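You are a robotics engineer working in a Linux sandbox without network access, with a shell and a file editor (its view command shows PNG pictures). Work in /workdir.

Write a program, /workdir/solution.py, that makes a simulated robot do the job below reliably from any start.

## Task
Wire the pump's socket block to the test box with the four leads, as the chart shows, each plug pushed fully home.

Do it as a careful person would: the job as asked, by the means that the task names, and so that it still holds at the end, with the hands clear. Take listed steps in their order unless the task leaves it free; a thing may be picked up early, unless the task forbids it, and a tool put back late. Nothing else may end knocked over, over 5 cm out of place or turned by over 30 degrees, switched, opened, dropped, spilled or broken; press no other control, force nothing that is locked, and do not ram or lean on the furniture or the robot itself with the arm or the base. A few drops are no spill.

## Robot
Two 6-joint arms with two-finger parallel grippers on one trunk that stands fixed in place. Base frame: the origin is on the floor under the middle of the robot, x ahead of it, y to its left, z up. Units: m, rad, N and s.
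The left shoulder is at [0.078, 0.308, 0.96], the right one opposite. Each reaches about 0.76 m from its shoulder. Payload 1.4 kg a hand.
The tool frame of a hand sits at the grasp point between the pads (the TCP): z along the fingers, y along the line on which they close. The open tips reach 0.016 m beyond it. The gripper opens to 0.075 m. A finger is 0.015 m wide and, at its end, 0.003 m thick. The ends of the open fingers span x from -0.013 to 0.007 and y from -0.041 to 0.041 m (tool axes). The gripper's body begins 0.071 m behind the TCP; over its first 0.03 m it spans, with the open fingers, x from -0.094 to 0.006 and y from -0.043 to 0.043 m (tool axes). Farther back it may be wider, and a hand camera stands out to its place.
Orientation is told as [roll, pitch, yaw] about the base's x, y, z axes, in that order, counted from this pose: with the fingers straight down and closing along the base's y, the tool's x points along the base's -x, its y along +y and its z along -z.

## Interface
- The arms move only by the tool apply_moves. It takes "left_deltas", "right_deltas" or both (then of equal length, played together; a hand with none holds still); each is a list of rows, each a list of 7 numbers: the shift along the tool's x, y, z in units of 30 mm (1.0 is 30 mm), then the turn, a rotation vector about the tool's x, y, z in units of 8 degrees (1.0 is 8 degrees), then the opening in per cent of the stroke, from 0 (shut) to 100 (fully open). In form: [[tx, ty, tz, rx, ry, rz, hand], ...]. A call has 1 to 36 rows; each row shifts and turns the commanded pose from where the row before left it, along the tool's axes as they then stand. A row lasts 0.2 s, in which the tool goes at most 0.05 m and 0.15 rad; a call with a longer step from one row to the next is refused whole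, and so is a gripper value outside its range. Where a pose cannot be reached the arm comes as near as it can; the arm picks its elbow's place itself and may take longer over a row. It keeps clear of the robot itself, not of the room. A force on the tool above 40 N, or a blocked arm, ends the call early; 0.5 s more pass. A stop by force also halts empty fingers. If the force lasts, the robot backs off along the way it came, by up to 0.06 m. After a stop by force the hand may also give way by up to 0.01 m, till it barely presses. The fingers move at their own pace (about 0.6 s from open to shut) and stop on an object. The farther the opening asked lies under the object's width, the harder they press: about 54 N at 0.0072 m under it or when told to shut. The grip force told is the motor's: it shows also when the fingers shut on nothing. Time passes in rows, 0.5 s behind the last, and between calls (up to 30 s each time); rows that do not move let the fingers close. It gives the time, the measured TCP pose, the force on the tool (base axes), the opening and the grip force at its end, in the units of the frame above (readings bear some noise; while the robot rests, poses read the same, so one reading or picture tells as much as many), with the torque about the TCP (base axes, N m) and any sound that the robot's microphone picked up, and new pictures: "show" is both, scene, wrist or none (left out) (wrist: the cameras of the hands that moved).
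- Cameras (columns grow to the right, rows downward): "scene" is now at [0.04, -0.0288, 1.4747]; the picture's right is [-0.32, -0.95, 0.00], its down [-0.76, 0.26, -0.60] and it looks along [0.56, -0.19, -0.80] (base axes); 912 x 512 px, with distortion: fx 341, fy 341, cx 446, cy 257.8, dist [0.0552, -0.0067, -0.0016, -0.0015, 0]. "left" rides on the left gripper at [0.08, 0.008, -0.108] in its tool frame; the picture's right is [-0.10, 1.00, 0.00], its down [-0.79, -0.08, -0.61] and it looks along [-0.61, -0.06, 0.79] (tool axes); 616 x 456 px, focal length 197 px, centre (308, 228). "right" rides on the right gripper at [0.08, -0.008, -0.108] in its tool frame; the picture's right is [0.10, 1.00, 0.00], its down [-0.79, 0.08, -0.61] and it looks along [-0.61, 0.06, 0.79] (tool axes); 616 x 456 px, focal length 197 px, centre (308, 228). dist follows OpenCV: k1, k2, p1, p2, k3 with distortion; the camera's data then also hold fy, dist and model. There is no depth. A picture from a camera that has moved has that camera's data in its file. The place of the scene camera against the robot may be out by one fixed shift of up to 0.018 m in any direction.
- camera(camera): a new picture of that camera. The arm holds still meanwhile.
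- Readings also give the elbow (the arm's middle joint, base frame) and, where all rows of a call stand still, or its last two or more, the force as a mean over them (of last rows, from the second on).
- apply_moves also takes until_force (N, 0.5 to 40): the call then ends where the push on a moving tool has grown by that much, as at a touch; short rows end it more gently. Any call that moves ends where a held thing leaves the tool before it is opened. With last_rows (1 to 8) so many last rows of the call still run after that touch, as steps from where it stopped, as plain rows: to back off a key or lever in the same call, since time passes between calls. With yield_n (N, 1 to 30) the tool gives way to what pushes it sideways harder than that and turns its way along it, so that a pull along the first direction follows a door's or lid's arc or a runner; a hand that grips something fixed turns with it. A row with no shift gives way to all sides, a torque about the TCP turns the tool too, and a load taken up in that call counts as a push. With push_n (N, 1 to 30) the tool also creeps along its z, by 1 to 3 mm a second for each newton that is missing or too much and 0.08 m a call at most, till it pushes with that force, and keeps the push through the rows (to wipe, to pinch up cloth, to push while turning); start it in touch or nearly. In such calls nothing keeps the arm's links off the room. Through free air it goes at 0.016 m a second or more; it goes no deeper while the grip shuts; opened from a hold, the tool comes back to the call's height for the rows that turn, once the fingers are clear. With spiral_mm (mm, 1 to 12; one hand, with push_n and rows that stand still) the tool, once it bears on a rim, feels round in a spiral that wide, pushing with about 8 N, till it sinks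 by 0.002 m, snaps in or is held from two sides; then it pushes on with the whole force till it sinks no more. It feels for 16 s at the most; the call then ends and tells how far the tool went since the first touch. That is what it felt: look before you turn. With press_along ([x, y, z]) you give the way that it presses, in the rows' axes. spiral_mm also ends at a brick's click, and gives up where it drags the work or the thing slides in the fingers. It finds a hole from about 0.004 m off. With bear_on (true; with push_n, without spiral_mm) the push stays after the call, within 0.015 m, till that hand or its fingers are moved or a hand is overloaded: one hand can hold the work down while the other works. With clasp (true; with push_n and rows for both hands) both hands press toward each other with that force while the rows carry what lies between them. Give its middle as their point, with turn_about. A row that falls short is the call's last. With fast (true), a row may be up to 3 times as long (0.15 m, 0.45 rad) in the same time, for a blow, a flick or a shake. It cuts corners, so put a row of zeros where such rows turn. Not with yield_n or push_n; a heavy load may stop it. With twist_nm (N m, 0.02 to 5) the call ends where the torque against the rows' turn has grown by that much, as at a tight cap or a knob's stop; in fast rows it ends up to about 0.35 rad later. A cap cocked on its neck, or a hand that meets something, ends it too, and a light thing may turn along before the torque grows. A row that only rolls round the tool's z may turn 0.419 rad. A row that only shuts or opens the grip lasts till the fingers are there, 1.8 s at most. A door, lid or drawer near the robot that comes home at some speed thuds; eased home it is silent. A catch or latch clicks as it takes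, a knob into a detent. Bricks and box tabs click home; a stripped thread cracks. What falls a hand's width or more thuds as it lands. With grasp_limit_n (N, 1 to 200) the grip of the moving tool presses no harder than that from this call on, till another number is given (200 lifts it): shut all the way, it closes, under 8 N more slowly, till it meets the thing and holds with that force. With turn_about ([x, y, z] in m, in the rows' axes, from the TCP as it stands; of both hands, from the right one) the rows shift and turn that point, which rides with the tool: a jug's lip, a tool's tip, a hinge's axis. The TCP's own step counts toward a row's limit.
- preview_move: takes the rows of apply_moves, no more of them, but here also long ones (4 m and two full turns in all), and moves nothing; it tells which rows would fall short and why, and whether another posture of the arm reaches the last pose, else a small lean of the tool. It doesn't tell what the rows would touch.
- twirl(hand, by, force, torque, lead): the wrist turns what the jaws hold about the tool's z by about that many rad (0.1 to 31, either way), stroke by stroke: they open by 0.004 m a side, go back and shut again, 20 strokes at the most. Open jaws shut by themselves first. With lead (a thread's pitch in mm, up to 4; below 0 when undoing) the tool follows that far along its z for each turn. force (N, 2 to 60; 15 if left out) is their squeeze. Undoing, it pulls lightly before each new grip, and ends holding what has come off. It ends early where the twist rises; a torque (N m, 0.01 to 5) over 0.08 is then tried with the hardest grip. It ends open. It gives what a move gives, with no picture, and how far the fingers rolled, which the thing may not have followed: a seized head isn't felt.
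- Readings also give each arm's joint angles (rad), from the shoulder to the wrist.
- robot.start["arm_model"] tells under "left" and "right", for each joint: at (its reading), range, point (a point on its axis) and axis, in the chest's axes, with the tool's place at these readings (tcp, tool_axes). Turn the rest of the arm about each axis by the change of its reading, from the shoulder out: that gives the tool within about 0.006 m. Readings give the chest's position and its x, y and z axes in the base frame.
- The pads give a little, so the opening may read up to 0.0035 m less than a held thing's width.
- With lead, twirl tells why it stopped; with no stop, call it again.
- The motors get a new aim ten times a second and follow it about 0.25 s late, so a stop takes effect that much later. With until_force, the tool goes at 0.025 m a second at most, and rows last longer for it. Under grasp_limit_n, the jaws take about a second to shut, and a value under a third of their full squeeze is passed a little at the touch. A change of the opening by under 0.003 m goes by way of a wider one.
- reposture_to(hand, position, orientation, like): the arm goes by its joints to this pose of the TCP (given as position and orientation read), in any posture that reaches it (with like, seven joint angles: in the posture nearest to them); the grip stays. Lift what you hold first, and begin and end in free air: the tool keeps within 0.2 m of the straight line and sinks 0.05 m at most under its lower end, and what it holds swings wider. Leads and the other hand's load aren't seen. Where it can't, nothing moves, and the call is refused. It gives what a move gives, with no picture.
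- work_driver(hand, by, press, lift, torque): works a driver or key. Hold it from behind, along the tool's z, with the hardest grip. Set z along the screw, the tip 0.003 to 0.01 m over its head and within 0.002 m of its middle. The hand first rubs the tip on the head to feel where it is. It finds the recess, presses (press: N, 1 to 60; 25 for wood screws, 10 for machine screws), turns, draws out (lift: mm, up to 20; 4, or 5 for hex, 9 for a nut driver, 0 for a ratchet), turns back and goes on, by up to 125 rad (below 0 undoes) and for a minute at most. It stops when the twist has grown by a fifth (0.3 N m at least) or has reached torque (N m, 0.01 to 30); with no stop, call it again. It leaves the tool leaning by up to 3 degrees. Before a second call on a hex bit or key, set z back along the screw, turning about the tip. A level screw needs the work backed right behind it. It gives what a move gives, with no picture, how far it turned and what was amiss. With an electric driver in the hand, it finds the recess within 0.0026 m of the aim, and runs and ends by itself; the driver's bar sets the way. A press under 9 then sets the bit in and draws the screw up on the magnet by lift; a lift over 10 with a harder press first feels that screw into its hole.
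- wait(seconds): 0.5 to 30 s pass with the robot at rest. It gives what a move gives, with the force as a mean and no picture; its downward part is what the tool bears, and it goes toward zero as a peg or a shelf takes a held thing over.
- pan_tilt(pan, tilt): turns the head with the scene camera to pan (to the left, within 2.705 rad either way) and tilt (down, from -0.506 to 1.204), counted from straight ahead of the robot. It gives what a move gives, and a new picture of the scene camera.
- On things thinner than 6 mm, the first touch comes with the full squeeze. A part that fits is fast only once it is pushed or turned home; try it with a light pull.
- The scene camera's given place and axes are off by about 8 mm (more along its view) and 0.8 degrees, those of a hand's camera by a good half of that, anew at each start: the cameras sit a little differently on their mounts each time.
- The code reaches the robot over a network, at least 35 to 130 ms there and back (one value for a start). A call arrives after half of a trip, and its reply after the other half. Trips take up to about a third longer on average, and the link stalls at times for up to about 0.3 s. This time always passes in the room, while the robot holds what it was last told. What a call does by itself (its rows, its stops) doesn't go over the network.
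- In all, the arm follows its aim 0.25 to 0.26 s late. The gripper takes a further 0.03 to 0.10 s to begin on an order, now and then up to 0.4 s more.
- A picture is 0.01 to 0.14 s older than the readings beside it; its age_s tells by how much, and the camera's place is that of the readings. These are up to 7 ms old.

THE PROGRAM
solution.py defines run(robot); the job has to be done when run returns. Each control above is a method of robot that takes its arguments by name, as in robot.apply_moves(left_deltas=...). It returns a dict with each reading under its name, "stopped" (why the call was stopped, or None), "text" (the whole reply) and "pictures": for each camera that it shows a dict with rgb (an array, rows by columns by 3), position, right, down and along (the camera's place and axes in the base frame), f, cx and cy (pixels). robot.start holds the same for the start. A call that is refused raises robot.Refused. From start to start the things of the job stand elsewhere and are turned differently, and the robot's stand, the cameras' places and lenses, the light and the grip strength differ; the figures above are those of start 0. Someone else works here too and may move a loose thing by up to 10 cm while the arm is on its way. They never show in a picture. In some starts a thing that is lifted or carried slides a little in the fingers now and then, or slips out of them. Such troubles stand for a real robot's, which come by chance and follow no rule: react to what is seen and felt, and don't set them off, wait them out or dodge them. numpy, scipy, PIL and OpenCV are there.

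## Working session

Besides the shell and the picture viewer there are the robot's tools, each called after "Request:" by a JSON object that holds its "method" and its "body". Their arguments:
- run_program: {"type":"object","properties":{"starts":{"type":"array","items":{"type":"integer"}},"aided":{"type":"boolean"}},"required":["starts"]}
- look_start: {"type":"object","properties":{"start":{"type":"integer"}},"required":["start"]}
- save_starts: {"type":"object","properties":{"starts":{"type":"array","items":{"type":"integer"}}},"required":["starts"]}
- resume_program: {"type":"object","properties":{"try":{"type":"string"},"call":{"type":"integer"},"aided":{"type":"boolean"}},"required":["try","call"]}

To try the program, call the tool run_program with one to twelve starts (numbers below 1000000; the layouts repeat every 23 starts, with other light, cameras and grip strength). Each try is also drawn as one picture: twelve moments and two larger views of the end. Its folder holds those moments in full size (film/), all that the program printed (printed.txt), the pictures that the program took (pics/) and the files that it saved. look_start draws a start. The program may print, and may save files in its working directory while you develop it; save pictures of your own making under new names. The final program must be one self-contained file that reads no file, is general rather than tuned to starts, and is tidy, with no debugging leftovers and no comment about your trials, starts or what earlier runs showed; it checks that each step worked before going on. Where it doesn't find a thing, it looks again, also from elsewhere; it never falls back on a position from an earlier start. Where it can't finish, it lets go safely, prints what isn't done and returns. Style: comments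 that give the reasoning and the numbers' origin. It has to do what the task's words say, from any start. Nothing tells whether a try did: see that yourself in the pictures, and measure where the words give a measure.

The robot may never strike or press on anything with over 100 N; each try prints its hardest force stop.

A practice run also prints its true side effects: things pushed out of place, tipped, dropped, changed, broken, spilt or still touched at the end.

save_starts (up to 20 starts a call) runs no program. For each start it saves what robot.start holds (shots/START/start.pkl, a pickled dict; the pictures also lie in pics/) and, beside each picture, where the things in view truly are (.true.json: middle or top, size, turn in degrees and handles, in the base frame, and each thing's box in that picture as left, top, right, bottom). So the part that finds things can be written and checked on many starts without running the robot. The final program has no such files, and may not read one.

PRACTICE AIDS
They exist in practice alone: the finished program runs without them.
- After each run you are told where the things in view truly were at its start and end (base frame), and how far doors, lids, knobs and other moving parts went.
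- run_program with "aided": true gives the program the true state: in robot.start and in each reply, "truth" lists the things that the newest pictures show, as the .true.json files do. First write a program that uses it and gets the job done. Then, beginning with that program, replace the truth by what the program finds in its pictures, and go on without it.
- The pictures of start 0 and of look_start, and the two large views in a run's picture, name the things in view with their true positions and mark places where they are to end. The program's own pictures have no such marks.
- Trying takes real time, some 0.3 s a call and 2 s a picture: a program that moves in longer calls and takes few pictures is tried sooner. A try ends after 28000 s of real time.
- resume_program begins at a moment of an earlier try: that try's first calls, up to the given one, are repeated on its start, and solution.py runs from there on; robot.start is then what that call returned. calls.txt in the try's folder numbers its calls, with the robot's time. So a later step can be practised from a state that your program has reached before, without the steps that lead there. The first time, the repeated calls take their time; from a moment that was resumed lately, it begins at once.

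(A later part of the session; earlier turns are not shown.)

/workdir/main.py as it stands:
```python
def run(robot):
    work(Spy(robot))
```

Request:
{"method": "run_program", "body": {"starts": [1,3,16,6], "aided": true}}

```text
start 1: the program ran to its end; ended at 1004 s after 716 calls; force stops 1, the hardest at 40 N; side effects: none; picture: runs/020_start1/film.png
truly, at the start (base frame, m): green test lead middle [0.507, 0.177, 0.743]; green plug middle [0.627, 0.2, 0.747], turned -74.0 degrees; green plug middle [0.641, 0.148, 0.747], turned -74.0 degrees; red test lead middle [0.419, -0.616, 0.743]; red plug middle [0.536, -0.552, 0.747], turned -73.0 degrees; red plug middle [0.552, -0.603, 0.747], turned -73.0 degrees; blue test lead middle [0.634, 0.314, 0.743]; blue plug middle [0.767, 0.3, 0.747], turned -107.0 degrees; blue plug middle [0.751, 0.249, 0.747], turned -107.0 degrees; yellow test lead middle [0.584, -0.408, 0.743]; yellow plug middle [0.721, -0.413, 0.747], turned -128.0 degrees; yellow plug middle [0.688, -0.455, 0.747], turned -128.0 degrees
truly, at the end (base frame, m): green test lead middle [0.475, 0.153, 0.755]; green plug middle [0.483, 0.085, 0.785], turned -90.0 degrees; green plug middle [0.641, 0.145, 0.746], turned -78.0 degrees; red test lead middle [0.379, -0.052, 0.762]; red plug middle [0.483, -0.13, 0.785], turned -90.0 degrees; red plug middle [0.483, 0.04, 0.785], turned -90.0 degrees; blue test lead middle [0.472, 0.314, 0.743]; blue plug middle [0.701, 0.296, 0.746], turned -81.0 degrees; blue plug middle [0.324, 0.224, 0.747], turned -148.0 degrees; yellow test lead middle [0.411, -0.195, 0.774]; yellow plug middle [0.483, -0.05, 0.785], turned 90.0 degrees; yellow plug middle [0.483, -0.29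, 0.785], turned -90.0 degrees

start 3: the program ran to its end; ended at 535 s after 406 calls; force stops 0; side effects: none; picture: runs/020_start3/film.png
truly, at the start (base frame, m): green test lead middle [0.576, 0.26, 0.743]; green plug middle [0.709, 0.246, 0.747], turned -108.0 degrees; green plug middle [0.692, 0.195, 0.747], turned -108.0 degrees; red test lead middle [0.632, -0.457, 0.743]; red plug middle [0.761, -0.423, 0.747], turned -87.0 degrees; red plug middle [0.763, -0.477, 0.747], turned -87.0 degrees; blue test lead middle [0.421, 0.446, 0.743]; blue plug middle [0.545, 0.397, 0.747], turned -123.0 degrees; blue plug middle [0.515, 0.351, 0.747], turned -123.0 degrees; yellow test lead middle [0.522, -0.372, 0.743]; yellow plug middle [0.659, -0.358, 0.747], turned -107.0 degrees; yellow plug middle [0.643, -0.408, 0.747], turned -106.0 degrees
truly, at the end (base frame, m): green test lead middle [0.417, -0.018, 0.771]; green plug middle [0.483, 0.135, 0.785], turned -90.0 degrees; green plug middle [0.483, -0.16, 0.785], turned 89.0 degrees; red test lead middle [0.632, -0.457, 0.743]; red plug middle [0.761, -0.423, 0.747], turned -87.0 degrees; red plug middle [0.763, -0.477, 0.747], turned -87.0 degrees; blue test lead middle [0.377, -0.032, 0.763]; blue plug middle [0.483, -0.12, 0.785], turned -90.0 degrees; blue plug middle [0.483, 0.045, 0.785], turned -90.0 degrees; yellow test lead middle [0.395, -0.118, 0.766]; yellow plug middle [0.483, -0.24, 0.785], turned -90.0 degrees; yellow plug middle [0.483, 0.0, 0.785], turned -90.0 degrees

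start 16: the program ran to its end; ended at 1131 s after 935 calls; force stops 0; side effects: none; picture: runs/020_start16/film.png
truly, at the start (base frame, m): green test lead middle [0.555, 0.132, 0.744]; green plug middle [0.675, 0.168, 0.747], turned -71.0 degrees; green plug middle [0.692, 0.117, 0.747], turned -71.0 degrees; red test lead middle [0.522, -0.568, 0.743]; red plug middle [0.618, -0.659, 0.747], turned -121.0 degrees; blue test lead middle [0.493, 0.224, 0.743]; blue plug middle [0.595, 0.31, 0.747], turned -62.0 degrees; blue plug middle [0.621, 0.262, 0.747], turned -62.0 degrees; yellow test lead middle [0.547, -0.518, 0.744]; yellow plug middle [0.686, -0.48, 0.747], turned -69.0 degrees
truly, at the end (base frame, m): green test lead middle [0.384, 0.09, 0.758]; green plug middle [0.483, 0.035, 0.785], turned -90.0 degrees; green plug middle [0.452, -0.003, 0.757], turned 177.0 degrees; red test lead middle [0.463, -0.345, 0.753]; red plug middle [0.607, -0.525, 0.746], turned 37.0 degrees; red plug middle [0.483, -0.18, 0.785], turned -90.0 degrees; blue test lead middle [0.398, 0.102, 0.759]; blue plug middle [0.402, 0.135, 0.755], turned -6.0 degrees; blue plug middle [0.435, 0.173, 0.746], turned -63.0 degrees; yellow test lead middle [0.387, -0.221, 0.774]; yellow plug middle [0.483, -0.34, 0.785], turned -90.0 degrees; yellow plug middle [0.483, -0.1, 0.785], turned -90.0 degrees

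start 6: the program ran to its end; ended at 929 s after 734 calls; force stops 0; side effects: none; picture: runs/020_start6/film.png
truly, at the start (base frame, m): green test lead middle [0.547, 0.225, 0.743]; green plug middle [0.664, 0.256, 0.747], turned -69.0 degrees; green plug middle [0.684, 0.206, 0.747], turned -69.0 degrees; red test lead middle [0.621, -0.455, 0.743]; red plug middle [0.714, -0.361, 0.747], turned -55.0 degrees; red plug middle [0.745, -0.404, 0.747], turned -55.0 degrees; blue test lead middle [0.512, 0.444, 0.743]; blue plug middle [0.637, 0.398, 0.747], turned -122.0 degrees; blue plug middle [0.609, 0.352, 0.747], turned -122.0 degrees; yellow test lead middle [0.484, -0.373, 0.743]; yellow plug middle [0.621, -0.364, 0.747], turned -111.0 degrees; yellow plug middle [0.602, -0.414, 0.747], turned -111.0 degrees
truly, at the end (base frame, m): green test lead middle [0.486, 0.205, 0.751]; green plug middle [0.483, 0.135, 0.785], turned -90.0 degrees; green plug middle [0.687, 0.187, 0.746], turned 88.0 degrees; red test lead middle [0.377, -0.037, 0.778]; red plug middle [0.483, -0.08, 0.785], turned -90.0 degrees; red plug middle [0.483, 0.09, 0.784], turned -89.0 degrees; blue test lead middle [0.324, 0.401, 0.744]; blue plug middle [0.331, 0.275, 0.746], turned -154.0 degrees; blue plug middle [0.38, 0.291, 0.747], turned -141.0 degrees; yellow test lead middle [0.392, -0.116, 0.773]; yellow plug middle [0.482, -0.24, 0.785], turned -90.0 degrees; yellow plug middle [0.483, 0.0, 0.785], turned -90.0 degrees
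```

```bash
cd /workdir; ls; ls runs | tail -8; wc -l src/*.py dev.py main.py
```

```text
build.sh
dev.py
devlib.py
exp1.py
exp10.py
exp11.py
exp12.py
exp13.py
exp2.py
exp3.py
exp4.py
exp5.py
exp6.py
exp7.py
exp8.py
exp9.py
exp_head.py
kin.py
lib.py
main.py
mont.py
pics
runs
shots
show.py
solution.py
src
src_old
start0
t1.py
t10.py
t11.py
t12.py
t13.py
t14.py
t15.py
t16.py
t17.py
t18.py
t19.py
t2.py
t20.py
t21.py
t22.py
t23.py
t24.py
t25.py
t26.py
t27.py
t3.py
t4.py
t5.py
t6.py
t7.py
t8.py
t9.py
tr.py
v
016_start8
017_start2
018_start0
019_start0
020_start1
020_start16
020_start3
020_start6
  107 src/a_geom.py
  165 src/b_panel.py
   47 src/b_room.py
  286 src/c_arm.py
  149 src/c_leads.py
  423 src/d_job.py
   36 dev.py
    2 main.py
 1215 total
```

```bash
cd /workdir; cat src/d_job.py
```

```text
# ---------------------------------------------------------------- the job
# The chart. Earth goes on first; then the leads that lie next to the boxes, as they are in the others' way.
CHART = {"green": ("EARTH", "PE"), "yellow": ("12 uF", "Z"), "blue": ("V", "N"), "red": ("L", "U")}
MIDDLE = -0.205  # y of the panel's middle
# Hand poses of the left arm, mirrored for the right: x, y from the middle, z (m), heading, tilt, roll (deg).
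MOUNT_VIEW = (-0.13, 0.18, 0.04, 0, 5, 0)
PANEL_VIEWS = [(-0.14, 0.10, 0.10, 0, 25, 0), (-0.11, 0.02, 0.05, 10, 20, -25), (-0.07, 0.01, 0.03, 0, 45, -20),
               (-0.07, 0.13, 0.03, 0, 45, 0), (-0.08, 0.20, 0.05, -5, 40, 20), (-0.05, 0.22, 0.17, -10, 20, 0),
               (-0.12, 0.27, 0.10, -25, 25, 0), (-0.05, 0.30, 0.05, -30, 44, 0)]
BENCH_VIEWS = [(-0.02, 0.38, 0.20, 0, 18, 0), (-0.10, 0.25, 0.14, 0, 8, 0), (-0.11, 0.04, 0.12, 0, 8, -10),
               (-0.10, 0.48, 0.16, 0, 8, 0), (0.02, 0.52, 0.18, 10, 22, 0)]
SOCKET_VIEW = (-0.07, 0.12, 0.07, 0, 15, 0)

# The fingers' front edge slopes by 44 degrees: at this tilt it is upright and clears the faces,
# and the camera still clears the bench.
TILT = rad(44)
PLUG_OPENING, CABLE_OPENING = 0.026, 0.022  # 6 mm and 8 mm to spare on either side
HOVER = 0.06
CABLE_LENGTH = 0.40
HOME = -0.016  # x of a barrel's middle when its front is against the socket
FACE = 0.004  # x of the pin's tip when it touches a ring


def astride(thing, tilt, swing=0.0):
    """The hand's pose with its fingertips on the bench, on either side of a lying thing's origin."""
    axes = hand_axes(heading_of(thing) + swing, tilt)
    return frame(axes, [*thing[:2, 3], BENCH] - axes @ HEEL)


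def grasp_of(plug, swing=0.0):
    """The fingers take the barrel just behind its middle, so that they stay off the face when it is home."""
    return astride(plug @ frame(np.eye(3), [-0.004, 0, 0]), TILT, swing)


HELD = inv(grasp_of(lying(0, 0, 0))) @ lying(0, 0, 0)  # a plug's pose in tool axes
CARGO = np.c_[carry(HELD, [[0, 0, 0], [0.015, 0, 0], [0.03, 0, 0]]), [PLUG_RADIUS] * 3]


def seat(socket, roll=0.0, out=0.0):
    """The pose of a plug in a socket."""
    return frame(turn([roll, 0, 0]), panel_point(SOCKETS[socket]) + [HOME - out, 0, 0])


def trailing(plug, pinch, length, shift):
    """Where a plug comes to lie when its cable, held that far from the sleeve, is dragged like a string."""
    sleeve, hand = carry(plug, [-0.028, 0, 0]), pinch[:3, 3] + shift
    way = (sleeve - hand) * [1, 1, 0]
    travel = max(norm(way) - length, 0)
    facing = unit(along(heading_of(plug)) + np.expm1(travel / 0.04) * unit(way))
    return lying(*(sleeve - travel * unit(way) + 0.028 * facing)[:2], np.arctan2(facing[1], facing[0]))


class Job:
    def __init__(self, robot):
        self.robot, self.faces = robot, Faces()
        self.arms = [Arm(robot, "left"), Arm(robot, "right")]
        self.arms[0].other, self.arms[1].other = self.arms[::-1]
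        self.active = None
        self.tried = []  # what has been tried on a plug, and where that lay
        self.hints = {}  # where a lead's plug was left, to look there first

    # ---- getting about
    def spot(self, arm, x, y, z, heading, tilt, roll):
        return frame(hand_axes(arm.sign * rad(heading), rad(tilt), arm.sign * rad(roll)), [x, MIDDLE + arm.sign * y, z])

    def solids(self):
        """Boxes round the fixed things, the trunk, and the plugs that are in with their drooping cables."""
        x, y = inv(self.panel)[:2, 3]
        boxes = [*FIXTURES, [-1, x + 0.17, y - 0.36, y + 0.36, 0.2]]
        for y in (seat(socket)[1, 3] for socket in self.faces.filled):
            boxes += [[-0.046, 0.0, y - 0.008, y + 0.008, 0.008], [-0.09, 0.0, y - 0.012, y + 0.012, -0.005]]
        return np.array(boxes)

    def obstacles(self):
        """What a free move stays clear of: also the leads on the bench."""
        return np.array([*self.solids(), [BENCH_EDGE, 0.5, -1, 1, BENCH + 0.015]])

    def park(self, arm):
        return arm.travel(arm.base @ frame(FINGERS_DOWN, [0.27, arm.sign * 0.5, 1.0]), self.obstacles())

    def go(self, arm, goal, opening=STROKE):
        """Takes an empty hand to a pose, with the other one out of its way."""
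        if self.active not in (None, arm):
            self.park(self.active)
        self.active, arm.opening, arm.trim = arm, opening, np.eye(4)
        return arm.travel(goal, self.obstacles())

    def sight(self, view):
        return Sight(view, [seat(socket) for socket in self.faces.filled])

    def align(self, arm):
        """Takes a picture near the panel, and trims the arm's poses to agree with it."""
        view = arm.look()
        pose, model, _ = self.faces.locate(view, 0.004, 0.01)
        note("      align", len(model), gap(view.pose, pose) * K6)
        if len(model) >= 5:
            arm.trim, view.pose = pose @ inv(view.pose) @ arm.trim, pose
        return view

    def set_up(self):
        self.panel, match = self.faces.search(View(self.robot.start["pictures"]["scene"]))
        for arm in self.arms:
            arm.base = inv(self.panel)
            self.park(arm)
        for arm in self.arms[::-1]:
            self.go(arm, self.spot(arm, *MOUNT_VIEW))
            arm.mount, misfit = arm.find_mount(arm.look())
            first = arm.base, arm.mount
            for place in PANEL_VIEWS:
                if self.go(arm, self.spot(arm, *place)):
                    view = arm.look()
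                    _, model, seen = self.faces.locate(view, 0.03, 0.06)
                    if len(model) >= 9:
                        arm.sightings.append((arm.angles, view, model, seen))
                        fit = arm.calibrate(*first)
                else:
                    note("NO WAY", place)
            note(arm.side, "match %.2f mount %.2f fit %.2f n %d" % (match, misfit, fit, len(arm.sightings)), arm.fitted * 1000)
            self.panel = inv(arm.base)

    # ---- choosing what to do next
    def roll_for(self, arm, socket):
        """The least roll about the plug with which an arm reaches a socket with its elbow bent enough to push."""
        for roll in -arm.sign * rad([0, 10, 20, 30, 35]):
            if arm.posture(seat(socket, roll) @ inv(HELD), 0.95) is not None:
                return roll
        return None

    def grasps(self, sight, plug, arms, seen=True):
        """Ways to take a plug, as (cost, arm, hand pose). A place that is only foreseen gets wider margins."""
        for swing in rad([0, -10, 10, -20, 20] if seen else [0]):
            hand = grasp_of(plug, swing)
            room = clearance(hand, hand_balls(PLUG_OPENING), self.solids()) - (0.004 if seen else 0.014)
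            for arm in arms if room > 0 else []:
                angles = arm.posture(hand, 0.8 if seen else 1.05)
                if angles is not None:
                    crowd = sight.crowding(hand, PLUG_RADIUS if seen else 0.012, plug if seen else None)
                    awkward = abs(swing) + 40 * max(0.01 - room, 0) + 0.5 * max(1.3 - angles[2], 0)
                    yield awkward + (4 if seen else 1) * crowd, arm, hand

    def pinches(self, sight, line, plug):
        """Ways to pinch a traced cable, as (cost, arm, hand pose, piece of cable, its distance from the sleeve)."""
        for i, piece in list(enumerate(line))[1:-1:2]:
            swing = np.pi * (np.cos(heading_of(piece)) < 0)
            for tilt, arm in product(rad([20, 35]), self.arms):
                hand = astride(piece, tilt, swing)
                if clearance(hand, hand_balls(CABLE_OPENING), self.solids()) > 0.006 and arm.posture(hand, 0.8) is not None:
                    cost = 4 * sight.crowding(hand, CABLE_RADIUS + 0.001, plug) + 0.04 * i + 0.3 * abs(tilt - rad(20))
                    yield cost + self.regret("pinch", piece), arm, hand, piece, 0.01 * (i + 1)

    def drags(self, sight, colour, plug, line, able):
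        """Ways to drag a plug by its cable to where it can be taken, as (cost, arm, pose at the pinch, at the end)."""
        anchors = [carry(seat(socket), [-0.04, 0, 0]) for socket in CHART[colour] if socket in self.faces.filled]
        haven = np.array([-0.09, MIDDLE + able[0].sign * 0.1]) if able else np.array([-0.09, MIDDLE])
        balls, solids = hand_balls(0.004), self.solids()
        for cost, arm, hand, piece, length in sorted(self.pinches(sight, line, plug), key=lambda way: way[0])[:3]:
            for facing, far in product(rad([0, -20, 20, -45, 45, -75, 75, -100, 100]), (0.04, 0.07, 0.11, 0.16)):
                shift = -far * along(facing)
                after = trailing(plug, piece, length, shift)
                twist = np.clip(heading_of(after) - heading_of(piece), -0.6, 0.6) * (np.cos(heading_of(piece)) > 0)
                end = nudged(hand, np.r_[shift, 0, 0, twist])
                if (end[0, 3] < BENCH_EDGE + 0.04 or arm.posture(end, 0.7) is None
                        or any(norm(end[:3, 3] - anchor) > CABLE_LENGTH - length - 0.04 for anchor in anchors)
                        or min(clearance(pose, balls, solids) for pose in between(hand, [end], 0.02)) < 0.005):
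                    continue
                outcome = min([way[0] for way in self.grasps(sight, after, able, False)],
                              default=1.5 + 4 * norm(after[:2, 3] - haven))
                stuck = 2 * (norm(after[:3, 3] - plug[:3, 3]) < 0.02)
                yield cost + outcome + stuck + 2 * far + 0.2 * abs(heading_of(after)), arm, hand, end

    def regret(self, kind, pose):
        """What has been tried at a place costs more each time."""
        return sum(1.5 for tried, place in self.tried
                   if tried == kind and norm(place[:2, 3] - pose[:2, 3]) < 0.015 and abs(place[:3, 0] @ pose[:3, 0]) > 0.85)

    def options(self, sight, colour, socket):
        """What can be done about the plugs in sight, as (cost, method, its arguments)."""
        able = [arm for arm in self.arms if self.roll_for(arm, socket) is not None]
        plugs = []
        for agreement, plug in sight.plugs(colour):
            line = sight.trace(colour, plug)
            # Real plugs agree by 0.65 or more; a raised cable, which looks thick, by up to 0.55.
            doubt = 25 * max(0.67 - agreement, 0) + 0.5 * max(3 - len(line), 0) + self.regret("look", plug)
            note("   seen", colour, pp(plug), "%.2f" % agreement, len(line), "doubt %.1f" % doubt)
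            if doubt < 4.5:
                takes = [(doubt + self.regret("take", plug) + cost + (arm not in able), self.fit_plug, (arm, colour, socket, plug, hand))
                         for cost, arm, hand in self.grasps(sight, plug, self.arms)]
                plugs.append((doubt, plug, line, min(takes, key=lambda option: option[0], default=(np.inf,))))
        options = [take for *_, take in plugs if take[0] < np.inf]
        easy = any(take[0] < 1.3 for take in options)
        first = not any(socket in self.faces.filled for socket in CHART[colour])
        for doubt, plug, line, take in plugs:
            # An awkward plug is dragged out before its mate goes in, as the seated end would be in the way later.
            ahead = easy and first and doubt < 1 and take[0] > 2.5
            if ahead or (not easy and doubt < 2.5):
                options += [(cost + self.regret("drag", plug) + (-2.0 if ahead else 1.0 + doubt), self.drag, (arm, colour, plug, hand, end))
                            for cost, arm, hand, end in self.drags(sight, colour, plug, line, able)]
        return options

    def choose(self, colour, socket):
        """Looks for a lead from one place after another, till there is something promising to do."""
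        hint = self.hints.pop(colour, [0.1, MIDDLE + (0.38 if colour in ("green", "blue") else -0.38)])
        views = [(arm, self.spot(arm, *place)) for place in BENCH_VIEWS for arm in self.arms]
        views.sort(key=lambda item: norm(item[1][:2, 3] - hint))
        options = []
        for count, (arm, pose) in enumerate(views):
            if self.go(arm, pose):
                view = keep(arm.look(), "survey " + colour, arm)
                note("view", arm.side, pp(pose), "truth", tp(colour))
                options += self.options(self.sight(view), colour, socket)
            if any(option[0] < 2.5 + 0.5 * count for option in options):
                break
        return min(options, key=lambda option: option[0], default=None)

    # ---- handling
    def pinch(self, arm, hand):
        """Sets the fingertips down on the bench and shuts them. Sideways they would wedge there, so they aim first."""
        if not arm.settle(shifted(hand, z=0.016), [0.003, 0.002, 0.004]):
            return False
        st(arm, "   near", shifted(hand, z=0.016))
        arm.move(shifted(arm.pose, z=hand[2, 3] - 0.004 - arm.pose[2, 3]), pace=0.004)
        st(arm, "   down", hand)
        return arm.grip(0.0)

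    def let_go(self, arm, opening):
        arm.grip(opening)
        arm.cargo = np.zeros((0, 4))
        arm.move(shifted(arm.pose, z=0.045))

    def drag(self, arm, colour, plug, hand, end):
        """Pinches a cable and drags it, low over the bench, with its plug trailing."""
        piece = lying(*carry(hand, HEEL)[:2], heading_of(hand), CABLE_RADIUS)
        self.tried += [("drag", plug), ("pinch", piece)]
        self.hints[colour] = plug[:2, 3]
        if not self.go(arm, shifted(hand, z=HOVER), CABLE_OPENING):
            return
        sight, across = self.sight(keep(arm.look(), "pinch " + colour, arm)), np.linspace(-0.009, 0.009, 19)
        strip = carry(piece, np.dstack([*np.meshgrid(np.linspace(-0.005, 0.005, 5), across), np.zeros((19, 5))]))
        profile = sight.view.sample(sight.images[colour], strip).mean(1)
        note("   profile", profile * 10)
        if profile.max() < 0.3:
            return
        if self.pinch(arm, shifted(hand, *piece[:3, 1] * (profile @ across / profile.sum()))) and 0.0004 < arm.width < 0.004:
            st(arm, "   pinched")
            arm.move(shifted(arm.pose, z=0.01), shifted(end, z=0.012), shifted(end, z=0.004))
            self.hints[colour] = plug[:2, 3] + end[:2, 3] - hand[:2, 3]
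        st(arm, "   dragged")
        self.let_go(arm, CABLE_OPENING)

    def fit_plug(self, arm, colour, socket, plug, hand):
        """Takes a plug and pushes it home, or else leaves it on the bench in front of the panel."""
        self.tried.append(("take", plug))
        self.hints[colour] = plug[:2, 3]
        if not self.pick(arm, colour, plug, hand):
            return
        roll = self.roll_for(arm, socket)
        y = seat(socket)[1, 3] if roll is not None else inv(self.panel)[1, 3]
        carried = self.carry(arm, y, roll or 0.0)
        self.hints[colour] = arm.pose[:2, 3]
        if carried and roll is not None and self.insert(arm, colour, socket, roll):
            self.faces.filled[socket] = colour
            del self.hints[colour]
            self.let_go(arm, PLUG_OPENING)
            self.standing_out(self.sight(keep(self.align(arm), "seated " + colour, arm)), socket)
        else:
            self.put_down(arm)

    def pick(self, arm, colour, plug, hand):
        if not self.go(arm, shifted(hand, z=HOVER), PLUG_OPENING):
            return False
        # The plug may have been moved meanwhile, and from here the arm's own errors cancel.
        sight, first = self.sight(keep(arm.look(), "hover " + colour, arm)), np.r_[plug[:2, 3], heading_of(plug)]
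        step, agreement = sight.fit(colour, lambda x: lying(*(first + x)), np.array([0.005, 0.005, 0.2]))
        note("   hover", pp(lying(*(first + step))), "%.2f" % agreement, "truth", tp(colour))
        if agreement < 0.55:
            self.tried.append(("look", plug))
            return False
        plug = lying(*(first + step))
        ways = list(self.grasps(sight, plug, [arm]))
        note("   costs", np.array([way[0] for way in ways]))
        if not ways:
            return False
        shut = self.pinch(arm, min(ways, key=lambda way: way[0])[2])
        st(arm, "   shut")
        if not (shut and self.holds(arm)):
            self.let_go(arm, PLUG_OPENING)
            return False
        arm.cargo = CARGO
        arm.ahead = np.clip(carry(inv(arm.pose @ HELD), plug[:3, 3])[0], -0.008, 0.008)
        return True

    def holds(self, arm):
        """Whether there is a barrel between the fingers, and no more: the pads give, so 14 mm reads as 12."""
        return 0.0095 < arm.width < 0.0138

    def carry(self, arm, y, roll):
        """Lifts the plug and brings it round the corner of the boxes, so that the cable doesn't fall over them."""
        here, axes = arm.pose, hand_axes(0, TILT, roll)
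        ways = [frame(axes, [-0.09, y, 0.05])]
        if here[0, 3] > -0.06:
            ways.insert(0, frame(hand_axes(0, TILT), [-0.09, np.clip(here[1, 3], MIDDLE - 0.3, MIDDLE + 0.3), 0.05]))
        done = arm.move(shifted(here, z=0.05)) and all(self.holds(arm) and arm.travel(way, self.obstacles(), 0.025) for way in ways)
        st(arm, "   carried %s" % done)
        return done and self.holds(arm)

    def put_down(self, arm):
        """Lays down what is held, away from the faces."""
        note("   PUT DOWN")
        if self.holds(arm):
            here = arm.pose
            place = grasp_of(lying(-0.10, here[1, 3], 0)) if here[0, 3] < -0.03 and abs(here[1, 3] - MIDDLE) < 0.3 else \
                shifted(here, z=grasp_of(lying(0, 0, 0))[2, 3] - here[2, 3])
            if arm.move(shifted(here, x=place[0, 3] - here[0, 3]), shifted(place, z=0.02)):
                arm.move(shifted(place, z=0.002), pace=0.004)
        self.let_go(arm, PLUG_OPENING)

    def insert(self, arm, colour, socket, roll):
        """Finds the hole by feel and pushes the plug home.

        The pin's place in the hand is least sure up and down. So it is set on the ring above the
        hole, and slides down under a light push till it drops in.
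        """
        mouth = frame(turn([roll, 0, 0]), panel_point(SOCKETS[socket]) + [FACE, 0, 0])
        axes, tip = hand_axes(0, TILT, roll), carry(HELD, [PLUG_TIP + arm.ahead, 0, 0])

        def at(*point):
            return frame(axes, carry(mouth, point) - axes @ tip)

        def where():
            return carry(inv(mouth) @ arm.pose, tip)

        def held(x):
            return HELD @ frame(turn([0, x[2], 0]), [arm.ahead + x[0], 0, x[1]])

        if not arm.move(at(-0.035, 0, 0.01), at(-0.022, 0, 0.005)):
            return False
        sight = self.sight(keep(self.align(arm), "held " + colour, arm))
        slip, agreement = sight.fit(colour, lambda x: arm.pose @ held(x), np.array([0.001, 0.002, 0.1]))
        note("   in hand", slip * [1000, 1000, 57.3], "%.2f" % agreement, "ahead %.1f" % (arm.ahead * 1000), "true", in_hand(arm, colour))
        trust = np.clip((agreement - 0.5) / 0.35, 0, 1)
        if not -rad(10) < trust * slip[2] < rad(14):
            return False
        doubt = (1 - trust) * abs(slip[1] - PLUG_TIP * slip[2])
        axes = hand_axes(0, TILT + np.clip(trust * slip[2] - rad(3), 0, rad(7)), roll)
        tip = carry(held(trust * slip * [0, 1, 1]), [PLUG_TIP, 0, 0])
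        face = 0.0
        for aside, span in ((0, 0.0045), (0, 0.008), (0.0025, 0.007), (-0.0025, 0.007)):
            span += min(doubt, 0.003)
            arm.settle(at(face - 0.006, aside, span), [0.004, 0.0012, 0.0025])
            note("      before", where() * 1000)
            arm.move(at(face + 0.002, aside, span), pace=0.003)
            for _ in range(8):
                face = where()[0]
                arm.move(at(face + 0.001, aside, span), push=[2, 0, 0], at=tip)
                note("      creep", where() * 1000)
                if where()[0] < face + 0.001:
                    break
            self.align(arm)
            face = where()[0]
            note("   touch", where() * 1000, "true", in_hand(arm, colour))
            for _ in range(8):
                height = where()[2]
                arm.move(at(face, aside, height - 0.004), pace=0.001, push=mouth[:3, :3] @ [2, 0, -1.2], at=tip)
                note("      slide", where() * 1000)
                if where()[0] > face + 0.002 or where()[2] < -span or (height < span - 0.002 and where()[2] > height - 0.0005):
                    break
            arm.move(at(*where()), push=[8, 0, 0], at=tip)
            self.align(arm)
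            note("   8 N", where() * 1000, "true", in_hand(arm, colour))
            if self.holds(arm) and where()[0] > face + 0.002:
                self.press(arm, axes, tip)
                note("   pressed", (where() - [face, 0, 0]) * 1000, arm.heard)
                if "snap" in arm.heard or where()[0] > face + 0.006:
                    return True
            if not self.holds(arm):
                break
        return False

    def press(self, arm, axes, tip):
        """Pushes till the plug snaps home, which takes 14 to 18 N, and eases off."""
        arm.heard = ""
        for force in (17, 20, 22):
            arm.move(frame(axes, arm.pose[:3, 3] + [0.001, 0, 0]), push=[force, 0, 0], at=tip)
            st(arm, "   f %d" % force)
            if "snap" in arm.heard:
                break
        arm.move(frame(axes, arm.pose[:3, 3]))
        self.align(arm)

    def standing_out(self, sight, socket):
        """How far the plug in a socket is from home, or None if no plug shows there."""
        out, agreement = sight.fit(self.faces.filled[socket], lambda x: seat(socket, out=x[0]), np.array([0.005]))
        note("   seated", socket, out * 1000, "%.2f" % agreement, "truth", tp(self.faces.filled[socket]))
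        return out[0] if agreement > 0.5 else None

    def wire(self, colour):
        for socket in CHART[colour]:
            for _ in range(8):
                if socket in self.faces.filled:
                    break
                note("==", colour, socket)
                option = self.choose(colour, socket)
                if option is None:
                    return
                note("  do", option[1].__name__, "%.2f" % option[0], option[2][0].side, [pp(x) for x in option[2] if isinstance(x, np.ndarray)])
                option[1](*option[2])


def work(robot):
    job = Job(robot)
    globals()["JOB"] = job
    job.set_up()
    for colour in CHART:
        job.wire(colour)
    for arm in job.arms[::-1]:
        job.go(arm, job.spot(arm, *SOCKET_VIEW))
        sight = job.sight(keep(job.align(arm), "final", arm))
        for socket in job.faces.filled:
            job.standing_out(sight, socket)
    for arm in job.arms:
        job.park(arm)
```

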